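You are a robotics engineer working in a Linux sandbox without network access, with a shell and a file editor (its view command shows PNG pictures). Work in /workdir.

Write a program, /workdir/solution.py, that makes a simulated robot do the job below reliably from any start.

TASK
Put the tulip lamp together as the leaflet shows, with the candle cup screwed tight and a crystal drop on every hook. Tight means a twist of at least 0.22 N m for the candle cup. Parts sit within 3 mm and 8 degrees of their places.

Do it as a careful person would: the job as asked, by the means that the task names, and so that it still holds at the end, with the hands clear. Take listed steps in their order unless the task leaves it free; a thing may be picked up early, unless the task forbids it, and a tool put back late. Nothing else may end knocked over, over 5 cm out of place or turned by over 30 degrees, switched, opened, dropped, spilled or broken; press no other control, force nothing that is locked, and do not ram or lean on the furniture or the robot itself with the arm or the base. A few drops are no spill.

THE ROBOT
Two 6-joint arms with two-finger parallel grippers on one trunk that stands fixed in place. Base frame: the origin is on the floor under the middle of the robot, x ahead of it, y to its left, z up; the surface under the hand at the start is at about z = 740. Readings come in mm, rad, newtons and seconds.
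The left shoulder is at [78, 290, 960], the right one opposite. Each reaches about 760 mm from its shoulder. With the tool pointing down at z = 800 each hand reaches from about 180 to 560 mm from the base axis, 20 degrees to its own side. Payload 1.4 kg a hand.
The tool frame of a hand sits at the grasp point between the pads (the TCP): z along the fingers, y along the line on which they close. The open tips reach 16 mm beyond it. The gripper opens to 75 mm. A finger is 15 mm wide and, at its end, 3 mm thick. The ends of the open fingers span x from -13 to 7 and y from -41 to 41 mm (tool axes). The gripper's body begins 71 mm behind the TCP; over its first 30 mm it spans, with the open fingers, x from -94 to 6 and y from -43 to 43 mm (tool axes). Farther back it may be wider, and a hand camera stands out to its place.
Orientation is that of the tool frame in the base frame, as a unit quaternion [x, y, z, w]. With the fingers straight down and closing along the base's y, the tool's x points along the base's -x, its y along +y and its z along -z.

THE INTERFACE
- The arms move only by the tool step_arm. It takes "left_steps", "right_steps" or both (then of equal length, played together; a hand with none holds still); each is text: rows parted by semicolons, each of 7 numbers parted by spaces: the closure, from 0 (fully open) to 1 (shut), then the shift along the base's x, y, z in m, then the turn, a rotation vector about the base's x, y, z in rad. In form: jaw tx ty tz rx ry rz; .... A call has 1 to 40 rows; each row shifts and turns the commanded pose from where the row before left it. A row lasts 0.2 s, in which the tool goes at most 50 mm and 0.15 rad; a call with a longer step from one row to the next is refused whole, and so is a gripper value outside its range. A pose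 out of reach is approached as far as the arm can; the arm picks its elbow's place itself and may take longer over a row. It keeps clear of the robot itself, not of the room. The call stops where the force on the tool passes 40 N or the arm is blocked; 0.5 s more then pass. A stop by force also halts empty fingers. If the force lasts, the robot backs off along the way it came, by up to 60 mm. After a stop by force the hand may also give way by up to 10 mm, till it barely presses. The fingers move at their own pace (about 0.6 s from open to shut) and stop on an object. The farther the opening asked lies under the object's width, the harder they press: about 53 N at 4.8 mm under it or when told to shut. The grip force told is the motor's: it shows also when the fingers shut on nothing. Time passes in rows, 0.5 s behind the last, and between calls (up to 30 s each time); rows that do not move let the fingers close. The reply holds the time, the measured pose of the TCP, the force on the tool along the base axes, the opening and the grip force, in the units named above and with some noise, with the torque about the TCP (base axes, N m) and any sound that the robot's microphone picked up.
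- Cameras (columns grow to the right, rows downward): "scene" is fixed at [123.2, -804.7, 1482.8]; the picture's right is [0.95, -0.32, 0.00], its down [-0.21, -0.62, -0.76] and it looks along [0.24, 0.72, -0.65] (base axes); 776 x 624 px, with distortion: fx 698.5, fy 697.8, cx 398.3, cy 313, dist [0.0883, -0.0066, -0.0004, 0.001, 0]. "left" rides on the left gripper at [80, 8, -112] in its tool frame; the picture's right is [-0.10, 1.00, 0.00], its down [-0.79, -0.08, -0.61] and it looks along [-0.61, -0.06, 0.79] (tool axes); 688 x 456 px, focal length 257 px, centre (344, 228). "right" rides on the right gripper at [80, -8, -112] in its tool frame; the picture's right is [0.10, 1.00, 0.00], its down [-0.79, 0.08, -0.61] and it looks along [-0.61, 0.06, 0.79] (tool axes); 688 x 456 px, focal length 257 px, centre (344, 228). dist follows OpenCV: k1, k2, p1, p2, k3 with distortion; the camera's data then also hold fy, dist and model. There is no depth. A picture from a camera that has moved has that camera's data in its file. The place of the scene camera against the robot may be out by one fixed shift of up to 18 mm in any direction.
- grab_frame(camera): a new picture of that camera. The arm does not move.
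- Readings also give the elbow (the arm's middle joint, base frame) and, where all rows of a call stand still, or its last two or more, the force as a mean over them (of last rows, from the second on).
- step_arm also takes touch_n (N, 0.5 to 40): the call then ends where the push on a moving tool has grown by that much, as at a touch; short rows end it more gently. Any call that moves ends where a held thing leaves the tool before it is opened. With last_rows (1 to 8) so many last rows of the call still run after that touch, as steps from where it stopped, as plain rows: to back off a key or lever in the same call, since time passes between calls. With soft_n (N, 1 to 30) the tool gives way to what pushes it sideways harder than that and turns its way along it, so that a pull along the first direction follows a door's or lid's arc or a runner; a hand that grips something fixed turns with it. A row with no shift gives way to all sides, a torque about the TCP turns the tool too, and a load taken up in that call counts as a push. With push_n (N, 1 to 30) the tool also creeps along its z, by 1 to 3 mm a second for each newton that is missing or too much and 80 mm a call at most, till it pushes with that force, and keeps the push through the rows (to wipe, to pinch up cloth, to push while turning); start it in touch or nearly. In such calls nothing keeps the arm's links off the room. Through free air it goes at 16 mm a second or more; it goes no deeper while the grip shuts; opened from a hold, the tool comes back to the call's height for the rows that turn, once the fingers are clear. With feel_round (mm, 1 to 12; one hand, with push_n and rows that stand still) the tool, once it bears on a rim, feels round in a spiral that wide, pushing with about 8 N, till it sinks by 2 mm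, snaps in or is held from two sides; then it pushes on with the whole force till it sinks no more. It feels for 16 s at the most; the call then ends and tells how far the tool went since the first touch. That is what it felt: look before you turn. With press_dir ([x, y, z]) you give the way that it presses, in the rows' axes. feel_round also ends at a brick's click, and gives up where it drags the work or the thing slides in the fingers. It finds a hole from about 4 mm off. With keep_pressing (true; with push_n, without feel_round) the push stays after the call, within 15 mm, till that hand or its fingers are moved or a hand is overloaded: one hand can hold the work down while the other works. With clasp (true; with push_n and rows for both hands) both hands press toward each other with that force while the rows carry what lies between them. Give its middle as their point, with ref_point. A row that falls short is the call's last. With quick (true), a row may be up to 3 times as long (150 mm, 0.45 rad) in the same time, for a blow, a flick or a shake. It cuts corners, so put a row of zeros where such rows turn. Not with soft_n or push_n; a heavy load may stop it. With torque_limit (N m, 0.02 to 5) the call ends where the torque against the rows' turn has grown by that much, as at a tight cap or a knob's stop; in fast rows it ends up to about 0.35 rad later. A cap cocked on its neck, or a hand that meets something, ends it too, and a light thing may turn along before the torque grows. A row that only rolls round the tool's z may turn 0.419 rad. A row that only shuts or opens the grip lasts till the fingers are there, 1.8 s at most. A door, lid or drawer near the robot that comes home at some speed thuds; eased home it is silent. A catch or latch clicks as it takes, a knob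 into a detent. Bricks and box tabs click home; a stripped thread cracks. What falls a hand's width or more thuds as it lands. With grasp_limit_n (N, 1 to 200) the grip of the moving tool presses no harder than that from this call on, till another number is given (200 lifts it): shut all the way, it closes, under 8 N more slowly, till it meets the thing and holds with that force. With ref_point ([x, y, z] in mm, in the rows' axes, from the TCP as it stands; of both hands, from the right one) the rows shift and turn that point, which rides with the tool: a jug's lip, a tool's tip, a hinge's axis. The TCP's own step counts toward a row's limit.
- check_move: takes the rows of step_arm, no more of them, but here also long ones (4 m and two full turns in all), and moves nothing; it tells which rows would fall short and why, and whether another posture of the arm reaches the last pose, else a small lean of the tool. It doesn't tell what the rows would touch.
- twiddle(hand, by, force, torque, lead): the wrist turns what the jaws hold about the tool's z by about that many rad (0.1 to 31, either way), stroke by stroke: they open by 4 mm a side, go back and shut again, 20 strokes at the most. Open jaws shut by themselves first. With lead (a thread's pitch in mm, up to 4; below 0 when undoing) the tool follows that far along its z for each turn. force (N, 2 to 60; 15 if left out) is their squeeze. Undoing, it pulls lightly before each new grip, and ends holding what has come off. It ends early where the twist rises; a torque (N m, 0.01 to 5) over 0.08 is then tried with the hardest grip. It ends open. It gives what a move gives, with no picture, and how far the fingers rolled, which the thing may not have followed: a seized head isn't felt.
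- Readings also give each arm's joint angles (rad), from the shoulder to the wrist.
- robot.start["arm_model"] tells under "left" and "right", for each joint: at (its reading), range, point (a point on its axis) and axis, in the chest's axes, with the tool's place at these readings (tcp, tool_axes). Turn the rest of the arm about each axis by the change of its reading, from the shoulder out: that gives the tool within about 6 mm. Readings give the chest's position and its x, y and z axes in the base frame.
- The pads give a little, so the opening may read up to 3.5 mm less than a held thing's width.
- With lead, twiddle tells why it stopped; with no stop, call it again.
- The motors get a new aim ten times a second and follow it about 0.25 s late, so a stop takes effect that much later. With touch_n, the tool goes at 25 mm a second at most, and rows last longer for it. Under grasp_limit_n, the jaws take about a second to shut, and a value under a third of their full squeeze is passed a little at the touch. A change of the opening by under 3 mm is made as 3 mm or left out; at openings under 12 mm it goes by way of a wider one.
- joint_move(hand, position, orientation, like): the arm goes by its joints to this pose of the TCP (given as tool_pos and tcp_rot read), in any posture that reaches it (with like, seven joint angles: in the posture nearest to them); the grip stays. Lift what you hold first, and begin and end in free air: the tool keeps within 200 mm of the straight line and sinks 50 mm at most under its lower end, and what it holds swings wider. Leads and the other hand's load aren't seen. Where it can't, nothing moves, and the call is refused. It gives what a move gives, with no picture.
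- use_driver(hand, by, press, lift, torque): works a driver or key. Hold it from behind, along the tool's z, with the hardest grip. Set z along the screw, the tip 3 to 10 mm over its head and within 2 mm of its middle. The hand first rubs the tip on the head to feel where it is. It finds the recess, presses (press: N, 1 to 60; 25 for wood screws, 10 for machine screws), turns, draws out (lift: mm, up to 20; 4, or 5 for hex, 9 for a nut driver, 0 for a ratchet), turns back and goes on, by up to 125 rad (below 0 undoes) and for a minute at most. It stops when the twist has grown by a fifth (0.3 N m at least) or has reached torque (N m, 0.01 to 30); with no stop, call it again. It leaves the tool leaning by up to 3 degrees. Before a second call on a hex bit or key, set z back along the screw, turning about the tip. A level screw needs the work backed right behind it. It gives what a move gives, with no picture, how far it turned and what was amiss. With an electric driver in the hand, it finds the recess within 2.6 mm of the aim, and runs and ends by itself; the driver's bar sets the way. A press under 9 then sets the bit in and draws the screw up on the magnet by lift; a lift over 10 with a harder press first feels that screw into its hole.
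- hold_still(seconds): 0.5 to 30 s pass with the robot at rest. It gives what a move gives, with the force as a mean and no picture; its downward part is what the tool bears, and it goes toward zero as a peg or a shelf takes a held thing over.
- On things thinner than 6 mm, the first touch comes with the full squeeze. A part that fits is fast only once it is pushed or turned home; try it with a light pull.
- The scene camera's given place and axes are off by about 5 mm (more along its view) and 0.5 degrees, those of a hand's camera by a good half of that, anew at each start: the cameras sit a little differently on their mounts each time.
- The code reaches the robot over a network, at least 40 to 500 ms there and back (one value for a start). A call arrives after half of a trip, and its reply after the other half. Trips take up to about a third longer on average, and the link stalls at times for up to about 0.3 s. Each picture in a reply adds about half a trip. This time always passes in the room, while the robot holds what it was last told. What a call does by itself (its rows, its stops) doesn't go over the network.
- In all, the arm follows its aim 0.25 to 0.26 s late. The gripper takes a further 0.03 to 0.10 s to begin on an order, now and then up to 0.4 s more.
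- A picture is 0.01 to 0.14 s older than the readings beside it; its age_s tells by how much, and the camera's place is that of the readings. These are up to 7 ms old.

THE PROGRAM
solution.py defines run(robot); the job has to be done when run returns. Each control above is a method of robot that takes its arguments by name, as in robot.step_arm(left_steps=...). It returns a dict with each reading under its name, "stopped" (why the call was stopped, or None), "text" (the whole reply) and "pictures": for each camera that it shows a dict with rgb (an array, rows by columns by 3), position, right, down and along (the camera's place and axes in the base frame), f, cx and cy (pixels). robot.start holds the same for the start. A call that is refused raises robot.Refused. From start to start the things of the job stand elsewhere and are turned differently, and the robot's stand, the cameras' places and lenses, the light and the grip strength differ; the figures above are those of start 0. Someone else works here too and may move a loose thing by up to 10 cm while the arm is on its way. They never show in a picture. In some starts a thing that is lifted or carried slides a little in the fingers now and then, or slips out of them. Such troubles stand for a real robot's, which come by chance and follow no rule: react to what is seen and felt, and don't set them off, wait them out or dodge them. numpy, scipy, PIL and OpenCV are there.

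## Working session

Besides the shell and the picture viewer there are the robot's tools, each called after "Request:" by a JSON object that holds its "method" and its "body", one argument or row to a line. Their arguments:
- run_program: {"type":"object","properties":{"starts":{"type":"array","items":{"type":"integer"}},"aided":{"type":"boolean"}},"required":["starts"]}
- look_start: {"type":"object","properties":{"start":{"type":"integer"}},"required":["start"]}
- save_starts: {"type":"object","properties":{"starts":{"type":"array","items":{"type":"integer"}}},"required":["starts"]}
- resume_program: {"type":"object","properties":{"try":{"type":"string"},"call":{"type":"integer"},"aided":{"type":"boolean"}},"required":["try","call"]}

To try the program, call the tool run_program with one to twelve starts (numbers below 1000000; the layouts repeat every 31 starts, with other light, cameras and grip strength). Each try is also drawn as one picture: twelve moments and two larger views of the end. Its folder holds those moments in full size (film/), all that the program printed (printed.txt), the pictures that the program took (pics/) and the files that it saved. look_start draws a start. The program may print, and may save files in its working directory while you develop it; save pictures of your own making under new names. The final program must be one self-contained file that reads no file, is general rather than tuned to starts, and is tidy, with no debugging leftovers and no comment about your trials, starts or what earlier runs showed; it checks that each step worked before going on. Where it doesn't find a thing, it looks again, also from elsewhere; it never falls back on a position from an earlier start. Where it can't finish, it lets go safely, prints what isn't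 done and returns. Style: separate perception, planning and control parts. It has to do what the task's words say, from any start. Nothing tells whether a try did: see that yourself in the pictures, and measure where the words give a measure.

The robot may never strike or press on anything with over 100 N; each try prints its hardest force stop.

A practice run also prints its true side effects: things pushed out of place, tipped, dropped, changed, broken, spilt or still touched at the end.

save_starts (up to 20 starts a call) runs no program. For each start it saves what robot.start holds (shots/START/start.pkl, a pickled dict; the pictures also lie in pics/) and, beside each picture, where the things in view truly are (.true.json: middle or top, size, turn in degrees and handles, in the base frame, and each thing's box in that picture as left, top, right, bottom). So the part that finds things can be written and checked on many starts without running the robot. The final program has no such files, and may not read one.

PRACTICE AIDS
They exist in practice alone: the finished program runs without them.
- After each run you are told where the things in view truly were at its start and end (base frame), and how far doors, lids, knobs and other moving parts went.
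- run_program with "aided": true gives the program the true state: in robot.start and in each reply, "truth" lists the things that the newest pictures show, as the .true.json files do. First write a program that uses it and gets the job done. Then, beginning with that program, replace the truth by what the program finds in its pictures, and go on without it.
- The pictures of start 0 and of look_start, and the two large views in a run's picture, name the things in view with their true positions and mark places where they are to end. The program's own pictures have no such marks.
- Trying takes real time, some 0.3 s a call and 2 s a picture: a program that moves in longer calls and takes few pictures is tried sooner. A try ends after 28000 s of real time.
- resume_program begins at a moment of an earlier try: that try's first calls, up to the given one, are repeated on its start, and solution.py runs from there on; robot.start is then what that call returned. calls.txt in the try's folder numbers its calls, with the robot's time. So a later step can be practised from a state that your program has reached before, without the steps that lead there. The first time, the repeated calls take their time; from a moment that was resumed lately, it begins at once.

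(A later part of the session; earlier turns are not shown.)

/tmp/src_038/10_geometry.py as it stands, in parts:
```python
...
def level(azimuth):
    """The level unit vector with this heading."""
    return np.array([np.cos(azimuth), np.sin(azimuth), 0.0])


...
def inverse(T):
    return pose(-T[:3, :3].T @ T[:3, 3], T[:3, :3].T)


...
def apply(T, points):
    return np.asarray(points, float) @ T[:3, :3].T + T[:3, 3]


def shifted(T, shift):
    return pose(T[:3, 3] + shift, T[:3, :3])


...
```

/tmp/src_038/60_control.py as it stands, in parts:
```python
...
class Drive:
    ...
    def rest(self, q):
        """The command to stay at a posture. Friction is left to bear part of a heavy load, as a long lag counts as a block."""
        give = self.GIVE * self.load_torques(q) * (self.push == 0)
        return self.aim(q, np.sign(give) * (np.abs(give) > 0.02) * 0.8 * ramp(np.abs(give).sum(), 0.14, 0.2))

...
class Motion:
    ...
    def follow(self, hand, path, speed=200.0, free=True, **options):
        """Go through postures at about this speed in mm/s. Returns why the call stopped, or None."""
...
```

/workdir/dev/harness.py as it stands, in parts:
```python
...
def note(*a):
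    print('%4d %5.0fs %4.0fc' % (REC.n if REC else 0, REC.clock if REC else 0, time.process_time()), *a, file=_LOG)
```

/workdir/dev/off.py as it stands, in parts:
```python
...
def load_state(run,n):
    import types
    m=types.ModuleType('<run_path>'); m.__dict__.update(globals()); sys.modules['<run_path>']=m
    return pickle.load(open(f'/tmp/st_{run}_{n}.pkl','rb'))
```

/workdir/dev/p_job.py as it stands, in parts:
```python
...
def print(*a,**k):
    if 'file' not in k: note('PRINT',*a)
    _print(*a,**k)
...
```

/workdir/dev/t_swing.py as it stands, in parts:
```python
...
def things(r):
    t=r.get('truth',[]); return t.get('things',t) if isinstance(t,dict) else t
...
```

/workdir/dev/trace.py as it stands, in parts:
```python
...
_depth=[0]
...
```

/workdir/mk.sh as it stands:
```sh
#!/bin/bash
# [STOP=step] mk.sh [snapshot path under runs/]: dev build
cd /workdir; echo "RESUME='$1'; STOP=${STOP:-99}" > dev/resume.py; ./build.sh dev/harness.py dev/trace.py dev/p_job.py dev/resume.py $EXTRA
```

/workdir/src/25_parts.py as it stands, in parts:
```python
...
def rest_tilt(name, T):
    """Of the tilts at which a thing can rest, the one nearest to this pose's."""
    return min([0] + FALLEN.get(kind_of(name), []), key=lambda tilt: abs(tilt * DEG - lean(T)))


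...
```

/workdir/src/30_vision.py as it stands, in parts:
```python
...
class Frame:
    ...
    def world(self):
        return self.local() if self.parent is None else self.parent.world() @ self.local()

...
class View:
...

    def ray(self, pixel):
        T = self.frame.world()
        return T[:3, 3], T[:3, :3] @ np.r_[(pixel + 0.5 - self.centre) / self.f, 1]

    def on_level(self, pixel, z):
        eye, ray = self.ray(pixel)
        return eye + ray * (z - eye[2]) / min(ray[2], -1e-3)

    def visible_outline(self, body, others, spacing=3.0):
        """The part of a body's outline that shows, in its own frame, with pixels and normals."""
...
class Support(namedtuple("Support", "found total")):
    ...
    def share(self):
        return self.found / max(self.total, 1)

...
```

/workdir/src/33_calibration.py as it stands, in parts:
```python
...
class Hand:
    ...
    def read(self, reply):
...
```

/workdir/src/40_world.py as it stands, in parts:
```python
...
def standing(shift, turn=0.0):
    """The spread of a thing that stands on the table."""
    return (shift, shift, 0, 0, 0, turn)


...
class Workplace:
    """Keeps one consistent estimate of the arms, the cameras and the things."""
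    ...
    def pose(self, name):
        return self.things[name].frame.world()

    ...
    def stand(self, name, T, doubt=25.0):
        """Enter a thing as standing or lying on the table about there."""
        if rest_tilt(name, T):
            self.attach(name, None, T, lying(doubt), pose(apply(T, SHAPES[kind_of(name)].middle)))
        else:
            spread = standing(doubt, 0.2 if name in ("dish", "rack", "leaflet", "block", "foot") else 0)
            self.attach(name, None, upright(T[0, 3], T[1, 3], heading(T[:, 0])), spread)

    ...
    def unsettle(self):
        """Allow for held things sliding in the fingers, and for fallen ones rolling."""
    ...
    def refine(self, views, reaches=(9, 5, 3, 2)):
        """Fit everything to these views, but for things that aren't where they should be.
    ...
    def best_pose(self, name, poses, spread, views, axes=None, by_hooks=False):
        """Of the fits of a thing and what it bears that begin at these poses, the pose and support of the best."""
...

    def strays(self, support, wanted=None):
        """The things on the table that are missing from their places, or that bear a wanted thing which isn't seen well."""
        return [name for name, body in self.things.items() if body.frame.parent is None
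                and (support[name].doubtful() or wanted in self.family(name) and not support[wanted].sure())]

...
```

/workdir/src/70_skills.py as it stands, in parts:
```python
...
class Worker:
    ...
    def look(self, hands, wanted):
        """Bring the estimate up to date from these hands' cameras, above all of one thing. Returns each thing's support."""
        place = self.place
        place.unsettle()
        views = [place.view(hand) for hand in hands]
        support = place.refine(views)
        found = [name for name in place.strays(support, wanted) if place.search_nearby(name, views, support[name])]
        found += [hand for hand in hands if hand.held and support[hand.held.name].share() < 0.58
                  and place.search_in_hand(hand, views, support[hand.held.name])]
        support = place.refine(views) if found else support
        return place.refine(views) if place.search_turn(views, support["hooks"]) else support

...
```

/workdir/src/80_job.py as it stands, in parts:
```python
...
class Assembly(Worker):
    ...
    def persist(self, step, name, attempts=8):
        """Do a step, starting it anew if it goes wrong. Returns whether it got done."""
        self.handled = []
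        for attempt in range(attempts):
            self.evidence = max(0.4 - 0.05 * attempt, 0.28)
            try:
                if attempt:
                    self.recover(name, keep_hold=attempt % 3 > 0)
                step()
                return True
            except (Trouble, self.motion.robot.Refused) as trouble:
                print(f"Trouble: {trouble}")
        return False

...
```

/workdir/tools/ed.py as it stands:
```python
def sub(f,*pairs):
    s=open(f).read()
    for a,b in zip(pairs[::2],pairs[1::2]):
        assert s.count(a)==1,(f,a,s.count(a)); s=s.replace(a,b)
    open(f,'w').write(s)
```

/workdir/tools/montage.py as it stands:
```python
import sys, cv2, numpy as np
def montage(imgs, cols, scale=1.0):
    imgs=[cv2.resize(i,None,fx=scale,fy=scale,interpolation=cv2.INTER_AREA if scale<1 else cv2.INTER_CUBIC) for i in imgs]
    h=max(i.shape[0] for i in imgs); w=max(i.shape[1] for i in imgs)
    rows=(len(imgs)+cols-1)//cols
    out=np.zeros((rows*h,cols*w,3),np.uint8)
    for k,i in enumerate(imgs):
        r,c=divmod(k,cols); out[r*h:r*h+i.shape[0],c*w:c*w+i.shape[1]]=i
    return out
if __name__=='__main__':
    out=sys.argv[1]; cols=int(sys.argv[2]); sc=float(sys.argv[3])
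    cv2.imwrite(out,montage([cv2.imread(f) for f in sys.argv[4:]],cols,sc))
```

View /workdir/view/z.png

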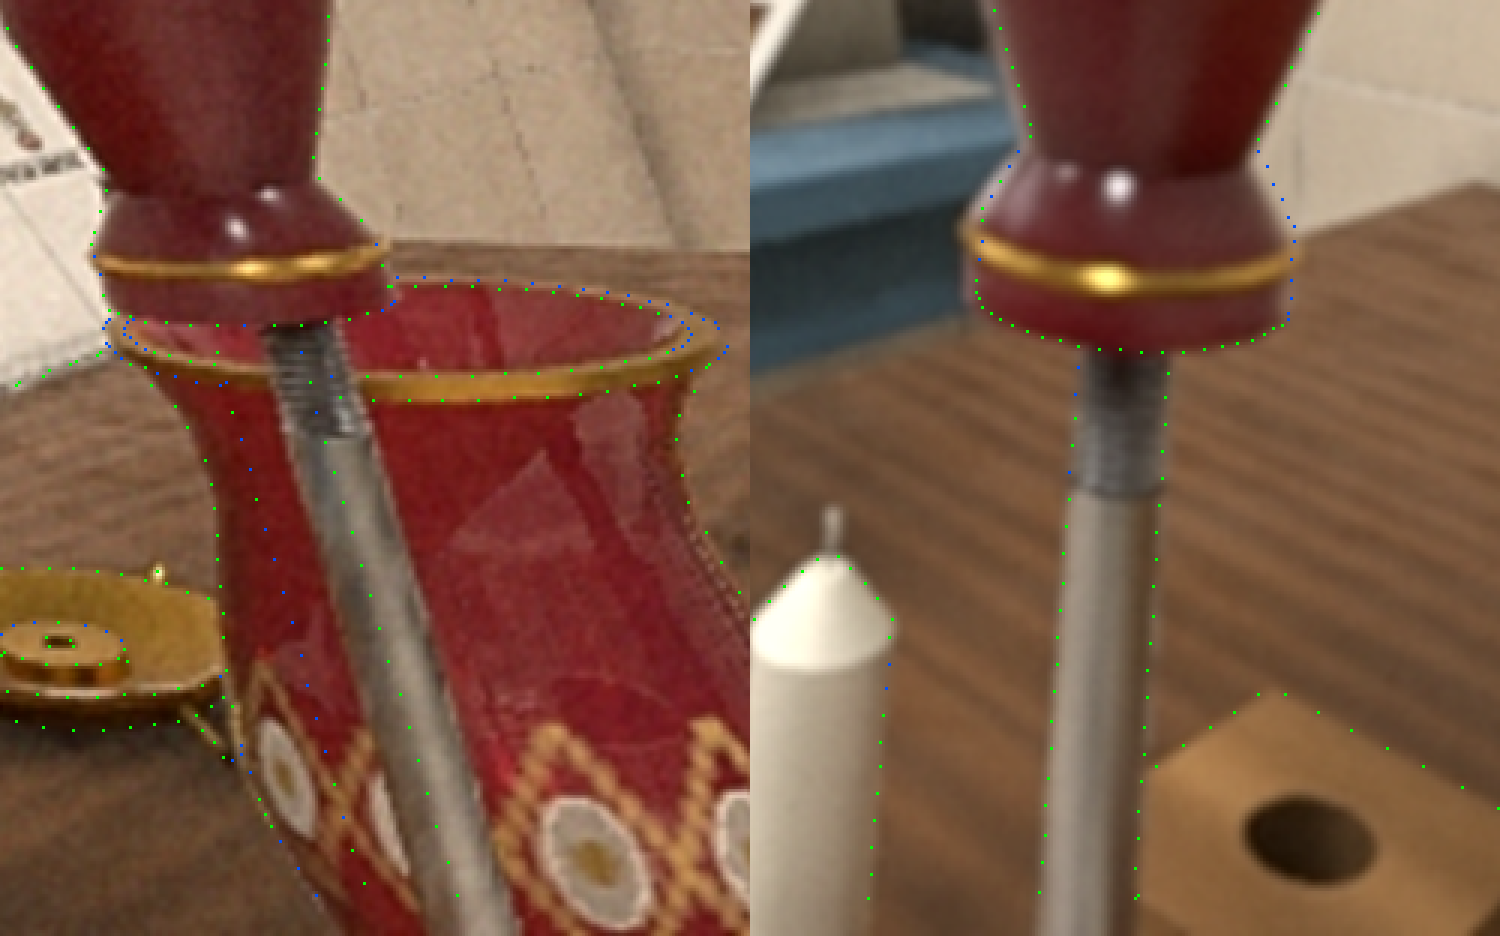

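```bash
cd /workdir && python3 dev/replay.py 046_start230 55 58 78 81 && cat > dev/t_beside.py <<'E'
import sys,time
exec(open('/workdir/dev/off.py').read())
for n in (55,58,78,81):
    A,V=load_state('046_start230',n); place=A.place; views=V[-2:]
    place.unsettle(); sup=place.refine(views); T0=place.pose('foot')
    print(n,'before',np.round(sup['foot'],0),T0[:2,3].round(1), apply(inverse(T0),place.pose('stem')[:3,3]).round(1))
    t=time.time()
    for k in range(7):
        T,s=place.best_pose('foot',[shifted(T0,5*level(k*np.pi/3)*(k<6))],standing(3),views)
        print('   ',k,(T-T0)[:2,3].round(1),np.round(s,0))
    print(time.time()-t)
E
python3 dev/t_beside.py
```

```text
saved
55 before [45. 80.] [477.1 230.1] [  9.7   0.3 168. ]
    0 [2.9 2.3] [51. 82.]
    1 [2.8 2.3] [51. 82.]
    2 [-2.4  4.7] [34. 79.]
    3 [-3.2 -3.2] [67. 79.]
    4 [-3.2 -3.2] [67. 79.]
    5 [ 0.2 -0.2] [48. 80.]
    6 [ 0.2 -0.1] [48. 80.]
0.19008684158325195
58 before [48. 84.] [477.2 230.3] [ -2.5   5.5 156. ]
    0 [2.9 2.4] [61. 85.]
    1 [2.8 2.4] [61. 85.]
    2 [-0.9  2.1] [32. 83.]
    3 [-3.4 -2.8] [70. 86.]
    4 [-3.4 -2.8] [70. 86.]
    5 [ 1.4 -5.9] [29. 85.]
    6 [0. 0.] [49. 84.]
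0.19942188262939453
78 before [47. 77.] [477.2 229.8] [ -6.1  -4.7 151.3]
    0 [2.8 2.4] [51. 77.]
    1 [2.8 2.4] [51. 77.]
    2 [-1.3  9.3] [38. 78.]
    3 [-3.3 -2.9] [64. 78.]
    4 [-3.3 -2.9] [65. 78.]
    5 [1.8 1.5] [47. 77.]
    6 [-0. -0.] [47. 77.]
0.19382381439208984
81 before [50. 76.] [477.2 229.8] [ -0.1   0.5 151.1]
    0 [2.8 2.5] [58. 79.]
    1 [2.9 2.5] [57. 79.]
    2 [-5.8  5.3] [34. 78.]
    3 [-3.3 -2.9] [66. 77.]
    4 [-3.3 -2.9] [65. 77.]
    5 [ 2.7 -4.9] [33. 78.]
    6 [-0. -0.] [50. 76.]
0.18746304512023926
```

```bash
cd /workdir && cat > /tmp/e.py <<'E'
import sys; sys.path.insert(0,'tools')
from ed import sub
sub('src/40_world.py','''    def strays(self, support, wanted=None):''','''    def search_beside(self, name, views, before):
        """If little shows of a standing thing, one of its edges may have been taken for another: try it to each side."""
        T = self.pose(name)
        if self.things[name].frame.parent or rest_tilt(name, T) or before.total > 250 or before.share() > 0.7:
            return False
        T, support = self.best_pose(name, [shifted(T, 5 * level(k * np.pi / 3)) for k in range(6)], standing(3), views)
        if support.found < 1.2 * before.found + 5:
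            return False
        self.stand(name, T, 2.0)
        return True

    def strays(self, support, wanted=None):''')
sub('src/70_skills.py','''        support = place.refine(views) if found else support
''','''        support = place.refine(views) if found or place.search_beside(wanted, views, support[wanted]) else support
''')
E
python3 /tmp/e.py; grep -n "search_in_hand\|search_turn" dev/trace.py; W=230 tools/lg 046_start247 1000 | awk '($1>=196 && $1<=216) || ($1>=448 && $1<=530)' | cut -c1-200
```

```text
60:_trace(Workplace,'search_in_hand',lambda s,r,h,v,b:'INHAND %s %s %.2f'%(h.held.name,r,b.share()))
97:def _st(self,views,before,f=Workplace.search_turn):
101:Workplace.search_turn=_st
 197   396s   76c   follow L miss[0.8 0.7 2.3] q[  1  -5  -3  -3  -2 -44] F[-2  0 16] 
 197   396s   76c   twist 0.42
 198   397s   76c   follow L miss[0.6 0.7 2.2] q[  3  -5  -3  -5  -2 -63] F[-1  0 15] 
 198   397s   76c   twist 0.61
 199   399s   76c   release_cup L 0.00
 202   403s   77c  follow L miss[ 2.6 -1.2  1.8] q[  2   2 -13   0   3   0] F[-1  0 -1] 
 202   403s   84c hang drop 3
 202   403s   84c  make_handy drop 3
 202   403s   99c  turn_lamp 0.00
 202   403s   99c  pick_up drop 3
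 202   403s  102c   approach drop 3 Pick(right,tilt55,az0) [..1]
 204   432s  102c    follow R miss[-0.8  0.4 -0.4] q[-2 -1  5 -4 -2 -3] F[ 1  0 -1] 
 205   432s  103c    look R fo:51/198 ra:44/881 dr1:24/132 dr2:35/154 dr3:31/155 ho:49/25 | cup[ -0.3  -0.8 140.9] lean0.5 TRUE c[0. 0.] z140.0 t0 ft0
 205   432s  103c    !! approach the drop 3 isn't where it was
 205   432s  103c   !! pick_up the drop 3 isn't where it was
 205   432s  103c  !! hang the drop 3 isn't where it was
 205   432s  103c PRINT Trouble: the drop 3 isn't where it was
 205   432s  103c recover drop 3
 205   432s  103c  back_out
 207   435s  103c  seek drop 3
 207   435s  103c   park L
 208   439s  103c    follow L miss[-1.5  0.6 -1.2] q[-4  6  0  5  1 -3] F[0 0 0] 
 209   444s  104c   follow R miss[-2.7 -1.  -0. ] q[-1 -3  2  9  4 -1] F[0 1 0] 
 212   444s  107c   relocate drop 3 True [ 380. -396.  744.]
 212   444s  108c  seek foot
 213   452s  109c   follow L miss[-2.2 -0.1 -1.1] q[-1  0  5  2 -5 -1] F[-1  1  0] 
 214   456s  110c   follow R miss[ 0.8 -1.5  2. ] q[-3 -6  0  5  0 -3] F[-1  1  0] 
 449  1032s  371c   follow L miss[-1.1  0.7  0.9] q[  0 -12  10  -6   0  -2] F[2 0 0] 
 451  1032s  372c  look LR fo:71/1385 sh:51/196 di:71/888 ra:27/11 cu:70/341 bl:5/10 ho:73/638 | candle[ -1.1  -0.  163.5] lean1.8 TRUE c[0. 0.] z163.0 t0 ft0 
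 451  1032s  372c fit shade
 451  1032s  372c  bring shade
 451  1032s  372c   make_handy shade
 451  1032s  372c   pick_up shade
 451  1032s  372c    approach shade Pick(right,tilt38,az55) [..1]
 453  1039s  373c     follow R miss[ 1.9  0.8 -0.8] q[ 1  7 -7 -7  0  3] F[1 1 0] 
 454  1039s  373c     look R sh:89/216 le:32/18 | candle[ -1.1  -0.  163.5] lean1.8 TRUE c[0. 0.] z163.0 t0 ft0 
 455  1042s  373c     follow R miss[0.9 0.4 1.7] q[ -1  -1   2 -10  -7  -1] F[4 0 1] 
 456  1042s  373c     look R sh:89/232 | candle[ -1.1  -0.  163.5] lean1.8 TRUE c[0. 0.] z163.0 t0 ft0 
 457  1044s  373c     follow R miss[ 0.  -0.1 -1.3] q[ 0  2 -1  0  2 -3] F[3 0 2] 
 457  1044s  373c     trim R 0.91
 459  1047s  373c REPLY step_arm stopped in row 7 (right hand): the held thing left the tool; the commanded pose is now the measured one | right joints allow a turn about the tool's z of: [0.0, -0.175
 460  1048s  373c     !! follow the shade slipped out
 460  1048s  373c    !! pick_up the shade slipped out
 460  1048s  373c   !! bring the shade slipped out
 460  1048s  373c  !! fit the shade slipped out
 460  1048s  373c PRINT Trouble: the shade slipped out
 460  1048s  373c recover shade
 460  1048s  373c  back_out
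 463  1053s  373c   follow R miss[ 0.4 -0.6  4. ] q[  0  -1 -14  14   3   1] F[-1  0 -2] 
 463  1053s  373c  seek shade
 463  1053s  373c   park L
 464  1056s  373c    follow L miss[1.5 1.6 4.1] q[-11   2 -19   9  -9  -5] F[ 0 -1 -1] 
 467  1056s  376c   relocate shade True [727. -55. 781.]
 467  1056s  377c  seek foot
 468  1064s  378c   follow L miss[-2.6  0.3 -0.2] q[ 1 -7 10  0  1  0] F[ 0 -1  1] 
 469  1070s  378c   follow R miss[-2.1  0.3  2. ] q[  3 -13  15 -12  -2   5] F[ 0  0 -1] 
 472  1070s  384c   relocate foot True [379. 154. 740.]
 472  1070s  385c fit shade
 472  1070s  385c  bring shade
 472  1070s  385c   make_handy shade
 472  1070s  390c    pick_up shade [..17]
 472  1070s  390c     approach shade Pick(right,tilt135,az0) [..1]
 474  1088s  390c      follow R miss[-1.3  3.9 -0.8] q[ 7  1  3 -6  4 -2] F[-2  0  0] 
 475  1088s  390c      look R sh:49/254 | candle[ -1.1   0.  163.3] lean1.6 TRUE c[0. 0.] z163.0 t0 ft0 
 476  1091s  390c      follow R miss[ 0.   0.1 -0.6] q[-2  5 -8  5 -7  2] F[-1  0  0] 
 477  1091s  391c      look R sh:45/266 le:0/10 | candle[ -1.1   0.  163.3] lean1.6 TRUE c[0. 0.] z163.0 t0 ft0 
 478  1093s  391c      follow R miss[ 1.2 -1.8  3.5] q[-3 -7  5 -2  0  1] F[6 2 0] 
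 479  1095s  391c      trim R 0.38
 481  1098s  391c     follow R miss[ 5.   2.  11.9] q[  1  -7  -4 -28   2  -1] F[ 0  0 -2] 
 482  1098s  391c      search_in_hand INHAND shade False 0.40
 482  1098s  391c     look R sh:39/192 le:12/19 | shade[ 339.2 -210.2   74.5] lean90.6 TRUE c[ 408. -208.] z16.0 t90 ft0
 483  1100s  391c     follow R miss[ 4.9  1.2 13.7] q[  0 -13  -2 -23   2   0] F[ 4  1 -3] 
 484  1100s  392c      search_in_hand INHAND shade False 0.44
 484  1100s  392c     look R sh:44/205 le:20/29 | shade[ 334.5 -212.1   85.2] lean95.1 TRUE c[ 402. -209.] z22.0 t92 ft0
 484  1100s  392c    set_down shade R
 485  1106s  392c     follow R miss[1.1 0.6 2. ] q[ -1   0   5 -20  -5   2] F[ 2  0 -2] 
 486  1106s  393c      search_in_hand INHAND shade False 0.44
 486  1106s  393c     look R fo:71/806 sh:44/209 di:76/594 ho:76/540 | shade[  15.1 -347.6   67.8] lean89.0 TRUE c[  68. -297.] z12.0 t83 ft0
 487  1109s  393c     follow R miss[1.4 0.1 1.8] q[ -1  -1   2 -12  -2   2] F[ 0  0 -1] 
 488  1112s  393c     follow R miss[ 0.5 -0.8  0.3] q[ -3   4   5 -18  -3  -2] F[ 0 -2  0] 
 488  1112s  393c     let_go R None [..6]
 491  1116s  393c      follow R miss[-4.5 -1.7 -4.6] q[-2  3  9  6  6  1] F[ 0  1 -1] 
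 492  1116s  393c     look R fo:68/753 sh:33/249 di:73/574 ho:73/521 | candle[ -0.9   0.  163.4] lean1.4 TRUE c[0. 0.] z163.0 t0 ft0 
 492  1116s  393c     !! set_down the shade isn't where it was put
 492  1116s  393c    !! make_handy the shade isn't where it was put
 492  1116s  393c   !! bring the shade isn't where it was put
 492  1116s  393c  !! fit the shade isn't where it was put
 492  1116s  393c PRINT Trouble: the shade isn't where it was put
 492  1116s  393c recover shade
 492  1116s  393c  back_out
 494  1118s  393c  seek shade
 494  1118s  393c   park L
 495  1121s  393c    follow L miss[0.  0.5 1.6] q[-7  1 -8  6 -7 -3] F[ 0 -1 -1] 
 496  1125s  394c   follow R miss[-2.1  0.1 -3.1] q[7 9 2 3 8 9] F[-1 -1  0] 
 499  1125s  396c   relocate shade True [ 410. -183.  778.]
 499  1125s  397c  seek foot
 500  1133s  399c   follow L miss[-2.6  0.4  1.5] q[  2 -22  10   6   3   0] F[0 0 0] 
 501  1136s  399c   follow R miss[ 0.1 -3.4 -2.5] q[-4 -2 11 -3  1 -5] F[ 0  0 -1] 
 504  1136s  404c   relocate foot True [379. 154. 740.]
 504  1136s  405c fit shade
 504  1136s  405c  bring shade
 504  1136s  405c   make_handy shade
 504  1136s  413c    pick_up shade [..17]
 504  1136s  413c     approach shade Pick(right,tilt120,az0) [..1]
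 506  1155s  413c      follow R miss[-1.4  0.3 -1. ] q[-1  2 -3 10 -5  3] F[ 0  0 -1] 
 507  1155s  414c      look R fo:63/538 sh:50/249 di:70/332 ho:72/300 | candle[ -0.5  -0.  163.1] lean1.0 TRUE c[0. 0.] z163.0 t0 ft0 
 508  1158s  414c      follow R miss[-0.1 -0.9 -1.1] q[0 3 0 0 6 2] F[1 0 0] 
 509  1158s  414c      look R fo:70/550 sh:52/270 di:76/378 ho:77/339 | candle[ -0.5  -0.  163.1] lean1.0 TRUE c[0. 0.] z163.0 t0 ft0 
 510  1160s  414c      follow R miss[1.4 0.9 0.1] q[ 0  4 -9  8 -3 -4] F[0 0 0] 
 510  1160s  414c      trim R 1.47
 512  1164s  414c     follow R miss[4.4 1.5 5.2] q[-1 -8 -5 -8 -2  0] F[ 1 -1 -2] 
 513  1164s  415c     look R fo:65/769 sh:59/176 di:71/519 ho:71/465 | shade[  24.7 -342.1   81. ] lean89.3 TRUE c[  76. -297.] z23.0 t89 ft0
 513  1164s  415c    set_down shade R
 514  1165s  415c     follow R miss[3.3 0.8 2.5] q[ -1  -2  -2 -10  -2  -3] F[ 0  0 -1] 
 515  1165s  415c     look R fo:66/533 sh:58/174 di:77/343 ho:77/308 | shade[  14.5 -347.    67.3] lean88.8 TRUE c[  63. -300.] z11.0 t88 ft0
 516  1167s  415c     follow R miss[0.8 0.1 1.3] q[ 0 -4  3 -7  1  0] F[ 1  1 -2] 
 517  1170s  415c     follow R miss[ 0.4 -0.5  0.5] q[-1 -1 -1  2  1  0] F[0 1 0] 
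 517  1170s  415c     let_go R None [..6]
 520  1174s  415c      follow R miss[-4.5 -1.8 -2.7] q[ 1 -2  7 11  4  0] F[0 0 0] 
 521  1174s  415c     look R fo:63/399 sh:53/251 di:72/253 st:9/12 ho:71/226 | candle[ -0.5  -0.1 163.1] lean1.0 TRUE c[0. 0.] z163.0 t0 ft0 
 521  1174s  416c   pick_up shade
 521  1174s  417c    approach shade Pick(left,tilt38,az55) [..1]
 522  1177s  417c     park R [..18]
 523  1181s  417c      follow R miss[-1.3  1.4 -0.4] q[ 0  6 -3 10 -3  4] F[-1  0 -2] 
 524  1189s  417c     follow L miss[-3.9 -3.2 -5.4] q[ 7 14 -2 -1 -6  2] F[1 0 1] 
 525  1189s  417c     look L sh:76/229 | candle[ -0.5  -0.  163.1] lean1.0 TRUE c[0. 0.] z163.0 t0 ft0 
 526  1191s  417c     follow L miss[-2.6 -1.2 -3.4] q[  3  21 -26  28  -8  -9] F[-2  0 -1] 
 527  1191s  418c     look L sh:75/239 | candle[ -0.5  -0.  163.1] lean1.0 TRUE c[0. 0.] z163.0 t0 ft0 
 528  1194s  418c     follow L miss[-1.5 -0.2  0.5] q[ 1  0 -3  9 -2  3] F[0 0 0] 
 528  1194s  418c     trim L 1.59
 530  1197s  418c    follow L miss[ 1.8 -2.5  4.9] q[  2  -8  -1 -10  -1   2] F[-2  0 -2] 
```

```bash
cd /workdir && cat src/00_head.py src/60_control.py; awk 'length>120{c++} END{print c" lines >120"}' src/*.py; awk 'length>130{print FILENAME": "FNR": "length}' src/*.py; python3 -m pyflakes --version; python3 -m pycodestyle --version
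```

```text
"""Assemble the tulip lamp with two arms.

Lengths are in mm, angles in rad, poses are 4x4 matrices in the base frame.
"""
from collections import namedtuple
from copy import copy
from functools import lru_cache, partial
from itertools import product, takewhile

import cv2
import numpy as np
from scipy.spatial import ConvexHull
from scipy.spatial.transform import Rotation

TABLE_Z = 740.0
UP = np.array([0.0, 0.0, 1.0])
DEG = np.pi / 180
HANDS = ("left", "right")


class Trouble(Exception):
    """A step didn't work out."""
# ======================================================================
# Control: moving joints that are soft and stick
# ======================================================================

class Drive:
    """Commands one arm, leading each joint by what its friction swallows."""

    SLACK = np.array([0.0072, 0.008, 0.007, 0.012, 0.0135, 0.0105])     # rad, at no load
    SLACK_PER_TORQUE = np.array([0, 0.0016, 0.0015, 0.008, 0.004, 0])   # rad per N m
    DROOP_PER_TORQUE = np.array([0, 0.00045, 0.00055, 0.002, 0.002, 0])
    GIVE = np.array([0.0125, 0.0125, 0.0125, 0.085, 0.085, 0.085])            # rad per N m of load
    PULSE_YIELD = 0.42          # how far a joint goes per rad that a one-row pulse exceeds its sticking

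    def __init__(self, hand):
        self.hand = hand
        self.command = hand.q.copy()
        self.closure = 1 - hand.opening / FULL_OPENING
        self.bias = np.zeros(6)
        self.push = 0.0             # N, straight down

    def load_torques(self, q):
        """What the weight of the thing held, or the hand's push, puts on each joint."""
        held = self.hand.held
        T, points, axes = self.hand.kinematics.chain(q)
        point = apply(T @ held.frame.local(), held.shape.middle) if held else T[:3, 3]
        weight = 9.81 * MASSES[kind_of(held.name)] if held else 0.0
        return (weight - self.push) * (np.cross(point - points, -UP) * axes).sum(1) / 1000

    def aim(self, q, sense=0):
        """The command that holds a posture, or that drags the joints to it in the given senses."""
        own, load = self.hand.kinematics.weight_torques(q), self.load_torques(q)
        slack = self.SLACK + self.SLACK_PER_TORQUE * np.abs(own + load)
        command = q + self.bias + sense * slack - self.DROOP_PER_TORQUE * own - self.GIVE * load
        return np.clip(command, *self.hand.kinematics.range.T)

    def rest(self, q):
        """The command to stay at a posture. Friction is left to bear part of a heavy load, as a long lag counts as a block."""
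        give = self.GIVE * self.load_torques(q) * (self.push == 0)
        return self.aim(q, np.sign(give) * (np.abs(give) > 0.02) * 0.8 * ramp(np.abs(give).sum(), 0.14, 0.2))

    def commands_along(self, postures):
        """A command for each posture; joints that have next to no way to go are left to stick."""
        anchor, sense, commands = self.hand.q, np.zeros(6), []
        moving = np.ptp(np.r_[[anchor], postures], axis=0) > 0.002
        for q in postures:
            change = np.where(moving & (np.abs(q - anchor) > 0.0003), q - anchor, 0)
            sense, anchor = np.where(change == 0, sense, np.sign(change)), anchor + change
            commands.append(self.aim(q, sense))
        return commands

    def pulse(self, change):
        """Commands that make joints slip by these small angles and stick again."""
        q, sense = self.hand.q, np.sign(change)
        return [self.aim(q), self.aim(q, sense) + 0.004 * sense + change / self.PULSE_YIELD, self.aim(q + change)]

    def rows(self, commands):
        """The rows that give these commands, as (closure, shift, turn)."""
        rows, before = [], self.hand.kinematics.forward(self.command)
        for self.command in commands:
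            after = self.hand.kinematics.forward(self.command)
            step = difference(before, after)
            pieces = int(max(np.linalg.norm(step[:3]) / 49, np.linalg.norm(step[3:]) / 0.148)) + 1
            rows += [np.r_[self.closure, step[:3] / 1000 / pieces, step[3:] / pieces]] * pieces
            before = after
        return rows

    def learn(self, goal, joints, gain):
        """Take part of a free move's miss as lasting."""
        self.bias = np.clip(self.bias + gain * joints * np.clip(goal - self.hand.q, -0.015, 0.015), -0.05, 0.05)


class Motion:
    """Plays paths on the robot and keeps the hands' readings fresh."""

    def __init__(self, robot, hands):
        self.robot, self.hands = robot, hands
        self.drives = {hand: Drive(hand) for hand in hands}
        self.reply = robot.start

    def _take(self, reply):
        self.reply = reply
        for hand in self.hands:
            hand.read(reply)
        return reply

    def _play(self, hand, commands, **options):
        """Returns why the call stopped, or None."""
        rows = self.drives[hand].rows(commands)
        for first in range(0, len(rows), 40):
            text = "; ".join(" ".join(f"{x:.7f}" for x in row) for row in rows[first:first + 40])
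            reply = self._take(self.robot.step_arm(**{f"{hand.name}_steps": text}, **options))
            stopped = reply["stopped"] or ("out of reach" if "out of reach" in reply["text"] else None)
            lost = hand.held if hand.held and not hand.grips() else None
            if lost:
                lost.frame.seat(lost.frame.world(), loose(0, 0))
                hand.held = None
            if stopped:
                self.resume(hand)
            if lost:
                raise Trouble(f"the {lost.name} slipped out")
            if stopped:
                return stopped
        return None

    def resume(self, hand):
        """After a call that ended where it chose to, make the command the present posture."""
        drive = self.drives[hand]
        drive.command = drive.rest(hand.q)
        T = hand.kinematics.forward(drive.command)
        try:
            self._take(self.robot.joint_move(
                hand=hand.name, position=T[:3, 3].tolist(), orientation=Rotation.from_matrix(T[:3, :3]).as_quat().tolist(),
                like=list(self.reply[f"{hand.name}_joint angles"])))
        except self.robot.Refused:
            drive.command = hand.q.copy()

    def follow(self, hand, path, speed=200.0, free=True, **options):
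        """Go through postures at about this speed in mm/s. Returns why the call stopped, or None."""
        drive, start = self.drives[hand], hand.q
        commands = drive.commands_along(timed(hand.kinematics, [start] + list(path), speed))
        stopped = self._play(hand, commands + commands[-1:] * 2 + [drive.rest(path[-1])] * free, **options)
        if free and not stopped:
            drive.learn(path[-1], np.abs(path[-1] - start) > 0.012, 0.35)
        return stopped

    def relax(self, hand):
        """Stop pressing on whatever the hand touches."""
        self._play(hand, [self.drives[hand].aim(hand.q)])

    def bear_down(self, hand, force):
        """Push straight down with this force, also through the moves that follow."""
        drive, commands = self.drives[hand], []
        if force != drive.push:
            for drive.push in np.linspace(drive.push, force, 5)[1:]:
                commands.append(drive.aim(hand.q))
            self._play(hand, commands)

    def nudge(self, hand, change):
        """Move joints by a few mrad."""
        drive = self.drives[hand]
        change = np.where(np.abs(change) > 0.001, change, 0)
        goal = hand.q + change
        self._play(hand, drive.pulse(change))
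        drive.learn(goal, change != 0, 0.8)

    def jaws(self, hand, opening, force=200):
        drive = self.drives[hand]
        drive.closure = float(np.clip(1 - opening / FULL_OPENING, 0, 1))
        self._play(hand, [drive.command] * 2, grasp_limit_n=force)

    def twist(self, hand):
        """How hard the hand turns clockwise, seen from above."""
        return self.reply[f"{hand.name}_moment"][2]


def timed(kinematics, path, speed, row_time=0.2):
    """Postures a row apart along a path, easing in and out."""
    path = np.array(path)
    poses = [kinematics.forward(q) for q in path]
    steps = np.array([difference(a, b) for a, b in zip(poses, poses[1:])])
    lengths = np.max([np.linalg.norm(steps[:, :3], axis=1), 300 * np.linalg.norm(steps[:, 3:], axis=1),
                      300 * np.abs(np.diff(path, axis=0)).max(1)], axis=0) + 1e-6
    way = np.r_[0, np.cumsum(lengths)]
    count = int(way[-1] / (speed * row_time)) + 1
    ease = [0.3, 0.7] if count > 2 else []
    pace = np.array(ease + [1.0] * (count - len(ease)) + ease[::-1])
    stops = np.cumsum(pace) / pace.sum() * way[-1]
    return np.transpose([np.interp(stops, way, joint) for joint in path.T])
42 lines >120
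src/40_world.py: 237: 137
src/50_planning.py: 332: 134
python3.13: No module named pyflakes
python3.13: No module named pycodestyle
```

```bash
cd /workdir && cat dev/p_job.py; sed -n 50,110p dev/trace.py | cut -c1-200
```

```text
_print=print
def print(*a,**k):
    if 'file' not in k: note('PRINT',*a)
    _print(*a,**k)
def run(robot):
    global REC
    first=0
    if RESUME: A=restore(robot,RESUME); first=int(RESUME.split('snap_s')[1].split('_')[0])
    else: REC=robot=Recorder(robot); A=Assembly(robot)
    try:
        for words,step,name in A.steps():
            k=5 if 'screw' in words else 6+len(A.place.carried_by('dish')) if 'drop' in words else [None,'foot','stem','dish','cup',*'1234567','candle','shade'].index(name)
            if k<first: continue
            if k>0: snapshot(A,'s%d'%k)
            if k==STOP: return
            if not A.persist(step,name): print('Not done:',words); break
        else: print('The lamp is together.')
        A.persist(A.leave,None,2)
    except Exception: note(traceback.format_exc()); _print('CRASH')
    if callable(getattr(Assembly,_n)) and _n not in('on_axis','situation','has_entered','swing','grip_cup','look_at_lamp','sits','steps','persist') and not _n.startswith('_') and not isinstance(vars(A
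_trace(Worker,'look',_look); _trace(Motion,'follow',_follow)
_trace(Motion,'jaws',lambda s,r,h,*a,**k:'%s %s -> %.1f'%(_fmt(h),a,h.opening))
_trace(Worker,'trim',lambda s,r,h,p,t,w,tol,**k:'%s %.2f'%(_fmt(h),np.linalg.norm(np.cross(t-apply(h.tool(),p),w))))
_trace(Motion,'twist',lambda s,r,h:r); _trace(Planner,'turning',lambda s,r,w:r and (r[0].name,'tilt %.0f start %.0f stroke %.0f'%(180-lean(r[1].tool)/DEG,r[2]/DEG,r[3]/DEG)))
def _nudge(self,hand,change,f=Motion.nudge):
    q=hand.q; f(self,hand,change); note(' '*_depth[0]+'nudge',(change*1000).round(1)[3:5],((hand.q-q)*1000).round(1))
Motion.nudge=_nudge
_trace(Workplace,'search',lambda s,r,k,*a,**kw:'%s %s %s'%(k,r,s.pose(k)[:2,3].round() if r else ''))
_trace(Workplace,'relocate',lambda s,r,k,*a,**kw:'%s %s %s'%(k,r,s.pose(k)[:3,3].round()))
_trace(Workplace,'search_in_hand',lambda s,r,h,v,b:'INHAND %s %s %.2f'%(h.held.name,r,b.share()))
import types
def _mod():
    m=types.ModuleType(__name__); m.__dict__.update(globals()); sys.modules[__name__]=m
def restore(robot,path):
    global REC
    _mod(); A=pickle.load(open('/workdir/runs/'+path,'rb')); REC=Recorder(robot,int(path.split('_')[-1][:-4]))
    A.place.robot=A.motion.robot=REC; A.motion.reply=robot.start; return A
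def snapshot(A,tag):
    _mod()
    A.place.robot=A.motion.robot=None; r=A.motion.reply; A.motion.reply=None
    pickle.dump(A,open('snap_%s_%d.pkl'%(tag,REC.n),'wb')); A.place.robot=A.motion.robot=REC; A.motion.reply=r
Drive.push=0.0
def _refine(self,views,*a,f=Workplace.refine,**k):
    r=f(self,views,*a,**k); B=list(self.things.values()); fit=Fit(views,B); fit.match(2); out=[]
    for v in views:
        pts=[(m.body.name,fit.residuals(m)[2].astype(np.float32),(m.strength>0.3)&(np.abs(fit.residuals(m)[0])<1.2)) for m in fit.matches if m.view is v]
        out.append((getattr(v,'call',0),pts,{n:v.project(apply(b.frame.world(),b.shape.middle))[0] for n,b in self.things.items()}))
    pickle.dump(out,_OV); _OV.flush(); return r
_OV=open('overlays.pkl','wb')
Workplace.refine=_refine
def _view(self,*a,f=Workplace.view,**k):
    v=f(self,*a,**k); v.call=REC.n; return v
Workplace.view=_view
def _restore(robot,path,f=restore):
    A=f(robot,path)
    for n,b in A.place.things.items(): b.shape=SHAPES[kind_of(n)]
    return A
restore=_restore
def _restore2(robot,path,f=restore):
    A=f(robot,path)
    A.handled=[]
    for h in A.place.hands:
        k=h.kinematics
        if not hasattr(k,'spans'): k.spans=np.diff([*k.points[:4], k.wrist], axis=0) @ (1, 0, 1j)
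    return A
restore=_restore2
def _st(self,views,before,f=Workplace.search_turn):
    h=heading(self.pose('foot')[:,0]) if 'foot' in self.things else 0; r=f(self,views,before)
    if r: note(' '*_depth[0]+'RETURNED LAMP by %.0f'%(wrap(heading(self.pose('foot')[:,0])-h)/DEG))
    return r
Workplace.search_turn=_st
```

```bash
cd /workdir && cat > /tmp/e.py <<'E'
import sys; sys.path.insert(0,'tools')
from ed import sub
sub('src/60_control.py','def follow(self, hand, path, speed=200.0, free=True, **options):','def follow(self, hand, path, speed=200.0, free=True):',
 '[drive.rest(path[-1])] * free, **options)','[drive.rest(path[-1])] * free)',
 '''0.085, 0.085, 0.085])            # rad per N m of load''','''0.085, 0.085, 0.085])      # rad per N m of load''')
sub('src/80_job.py','''            except (Trouble, self.motion.robot.Refused) as trouble:
''','''            except Exception as trouble:                        # a refused call or a failed fit is met like any trouble
''')
E
python3 /tmp/e.py; cat >> dev/trace.py <<'E'
def _sb(self,name,views,before,f=Workplace.search_beside):
    p=self.pose(name)[:2,3]; r=f(self,name,views,before)
    if r: note(' '*_depth[0]+'BESIDE',name,(self.pose(name)[:2,3]-p).round(1),np.round(before))
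    return r
Workplace.search_beside=_sb
E
sed -n 1,22p dev/trace.py | cut -c1-220; ls runs | grep -E '^04[0-6]_' | sed 's/.*start//' | awk '{print $1%31}' | sort -n | uniq -c | awk '{printf "%s:%s ",$2,$1}'
cat > tools/unused.py <<'E'
import ast,re,glob
src='\n'.join(open(f).read() for f in sorted(glob.glob('/workdir/src/*.py')))
t=ast.parse(src); names=set()
for n in ast.walk(t):
    if isinstance(n,(ast.FunctionDef,ast.ClassDef)): names.add(n.name)
    if isinstance(n,ast.Name) and isinstance(n.ctx,ast.Store): names.add(n.id)
    if isinstance(n,ast.Attribute) and isinstance(n.ctx,ast.Store): names.add(n.attr)
    if isinstance(n,ast.alias): names.add(n.asname or n.name)
print('once only:',[n for n in names if len(re.findall(r'\b'+n+r'\b',src))<2])
for f in ast.walk(t):
    if isinstance(f,ast.FunctionDef):
        st={n.id for n in ast.walk(f) if isinstance(n,ast.Name) and isinstance(n.ctx,ast.Store)}|{a.arg for a in f.args.args}
        ld={n.id for n in ast.walk(f) if isinstance(n,ast.Name) and isinstance(n.ctx,ast.Load)}
        if st-ld-{'_','self'}: print(f.name,st-ld-{'_','self'})
E
echo; python3 tools/unused.py
```

```text
# ---- tracing (dev only) ----
import traceback
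_depth=[0]
def _fmt(x):
    if isinstance(x,Hand): return x.name[0].upper()
    if isinstance(x,np.ndarray) and x.shape==(4,4): return 'T%s'%x[:3,3].round(1)
    if isinstance(x,np.ndarray): return str((x*1000).round(0) if x.shape==(6,) and np.abs(x).max()<0.05 else x.round(2)) if x.size<8 else 'arr'
    if isinstance(x,Pick): return 'Pick(%s,tilt%.0f,az%.0f)'%(x.hand.name,180-lean(x.tool)/DEG,heading(x.hold.tool[:,2])/DEG)
    if isinstance(x,Hold): return 'Hold'
    if isinstance(x,Errand): return x.name
    if isinstance(x,Way): return 'Way%.1f'%x.cost
    if isinstance(x,float): return '%.2f'%x
    if isinstance(x,(list,tuple)): return '[..%d]'%len(x)
    return '' if callable(x) else str(x)[:60]
def _trace(cls,name,after=None):
    f=getattr(cls,name)
    def g(self,*a,**k):
        if after is None: note(' '*_depth[0]+name,*[_fmt(x) for x in a])
        _depth[0]+=1
        try: r=f(self,*a,**k)
        except Trouble as e: note(' '*_depth[0]+'!!',name,e); raise
        finally: _depth[0]-=1
0:3 1:2 5:3 7:2 8:3 12:5 13:3 14:3 16:1 17:1 18:1 19:3 20:1 21:2 22:1 23:4 24:1 25:1 26:1 27:1 28:1 29:1 30:4 
once only: ['on_level', '__call__']
hides {'eye'}
outline {'eye'}
```

```bash
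cd /workdir && grep -n "on_level" -r src dev | cut -c1-120; cat > /tmp/e.py <<'E'
import sys; sys.path.insert(0,'tools')
from ed import sub
sub('src/30_vision.py','''    def on_level(self, pixel, z):
        eye, ray = self.ray(pixel)
        return eye + ray * (z - eye[2]) / min(ray[2], -1e-3)

''','')
sub('dev/trace.py','''        finally: _depth[0]-=1
''','''        except Exception as e: note(' '*_depth[0]+'!! UNFORESEEN',name,traceback.format_exc()); raise
        finally: _depth[0]-=1
''')
E
python3 /tmp/e.py; grep -n "\.ray(" src/*.py; ./mk.sh
```

```text
src/30_vision.py:110:    def on_level(self, pixel, z):
2987 solution.py
```

```bash
cd /workdir && grep -n "ray\b" src/*.py dev/*.py | cut -c1-140 | head
```

```text
src/00_head.py:16:UP = np.array([0.0, 0.0, 1.0])
src/10_geometry.py:6:    return np.array([[0, -v[2], v[1]], [v[2], 0, -v[0]], [-v[1], v[0], 0.0]])
src/10_geometry.py:10:    return np.array([a[1] * b[2] - a[2] * b[1], a[2] * b[0] - a[0] * b[2], a[0] * b[1] - a[1] * b[0]])
src/10_geometry.py:14:    v = np.asarray(v, float)
src/10_geometry.py:28:    return np.array([np.cos(azimuth), np.sin(azimuth), 0.0])
src/10_geometry.py:37:    return Rotation.from_matrix(np.array(matrix, float)).as_matrix()
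src/10_geometry.py:41:    return cv2.Rodrigues(np.asarray(vector, float))[0]
src/10_geometry.py:45:    v = np.array([R[2, 1] - R[1, 2], R[0, 2] - R[2, 0], R[1, 0] - R[0, 1]]) / 2
src/10_geometry.py:77:    return np.asarray(points, float) @ T[:3, :3].T + T[:3, 3]
src/20_shapes.py:29:    counts = np.maximum(np.round(np.asarray(lengths) / spacing), 1).astype(int)
```

```bash
cd /workdir && grep -nw "ray" src/*.py | cut -c1-140; cat > /tmp/e.py <<'E'
import sys; sys.path.insert(0,'tools')
from ed import sub
sub('src/30_vision.py','''    def ray(self, pixel):
        T = self.frame.world()
        return T[:3, 3], T[:3, :3] @ np.r_[(pixel + 0.5 - self.centre) / self.f, 1]

''','')
E
python3 /tmp/e.py; grep -nw "ray" src/*.py; python3 tools/unused.py; ./mk.sh
```

```text
src/20_shapes.py:89:        ray = (points - eye)[:, None, :]
src/20_shapes.py:90:        reach = 1 - 1.5 / np.linalg.norm(ray, axis=2)
src/20_shapes.py:93:        r0, r1 = self.r[:-1] + slope * (eye[2] - self.z[:-1]) - 0.1, slope * ray[..., 2]
src/20_shapes.py:94:        a = ray[..., 0] ** 2 + ray[..., 1] ** 2 - r1 ** 2
src/20_shapes.py:95:        b = ray[..., 0] * eye[0] + ray[..., 1] * eye[1] - r0 * r1
src/20_shapes.py:101:                share = (eye[2] + t * ray[..., 2] - self.z[:-1]) / dz
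src/20_shapes.py:149:        ray = points - eye
src/20_shapes.py:150:        height, rate = self.planes[:, :3] @ eye + self.planes[:, 3] + 0.2, ray @ self.planes[:, :3].T
src/20_shapes.py:229:        ray = points - eye
src/20_shapes.py:230:        share = np.clip(ray @ (self.middle - eye) / (ray * ray).sum(1), 0, 1)
src/20_shapes.py:231:        near = np.linalg.norm(eye + share[:, None] * ray - self.middle, axis=1) < self.size
src/30_vision.py:106:    def ray(self, pixel):
src/20_shapes.py:89:        ray = (points - eye)[:, None, :]
src/20_shapes.py:90:        reach = 1 - 1.5 / np.linalg.norm(ray, axis=2)
src/20_shapes.py:93:        r0, r1 = self.r[:-1] + slope * (eye[2] - self.z[:-1]) - 0.1, slope * ray[..., 2]
src/20_shapes.py:94:        a = ray[..., 0] ** 2 + ray[..., 1] ** 2 - r1 ** 2
src/20_shapes.py:95:        b = ray[..., 0] * eye[0] + ray[..., 1] * eye[1] - r0 * r1
src/20_shapes.py:101:                share = (eye[2] + t * ray[..., 2] - self.z[:-1]) / dz
src/20_shapes.py:149:        ray = points - eye
src/20_shapes.py:150:        height, rate = self.planes[:, :3] @ eye + self.planes[:, 3] + 0.2, ray @ self.planes[:, :3].T
src/20_shapes.py:229:        ray = points - eye
src/20_shapes.py:230:        share = np.clip(ray @ (self.middle - eye) / (ray * ray).sum(1), 0, 1)
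src/20_shapes.py:231:        near = np.linalg.norm(eye + share[:, None] * ray - self.middle, axis=1) < self.size
once only: ['__call__']
hides {'eye'}
outline {'eye'}
2983 solution.py
```

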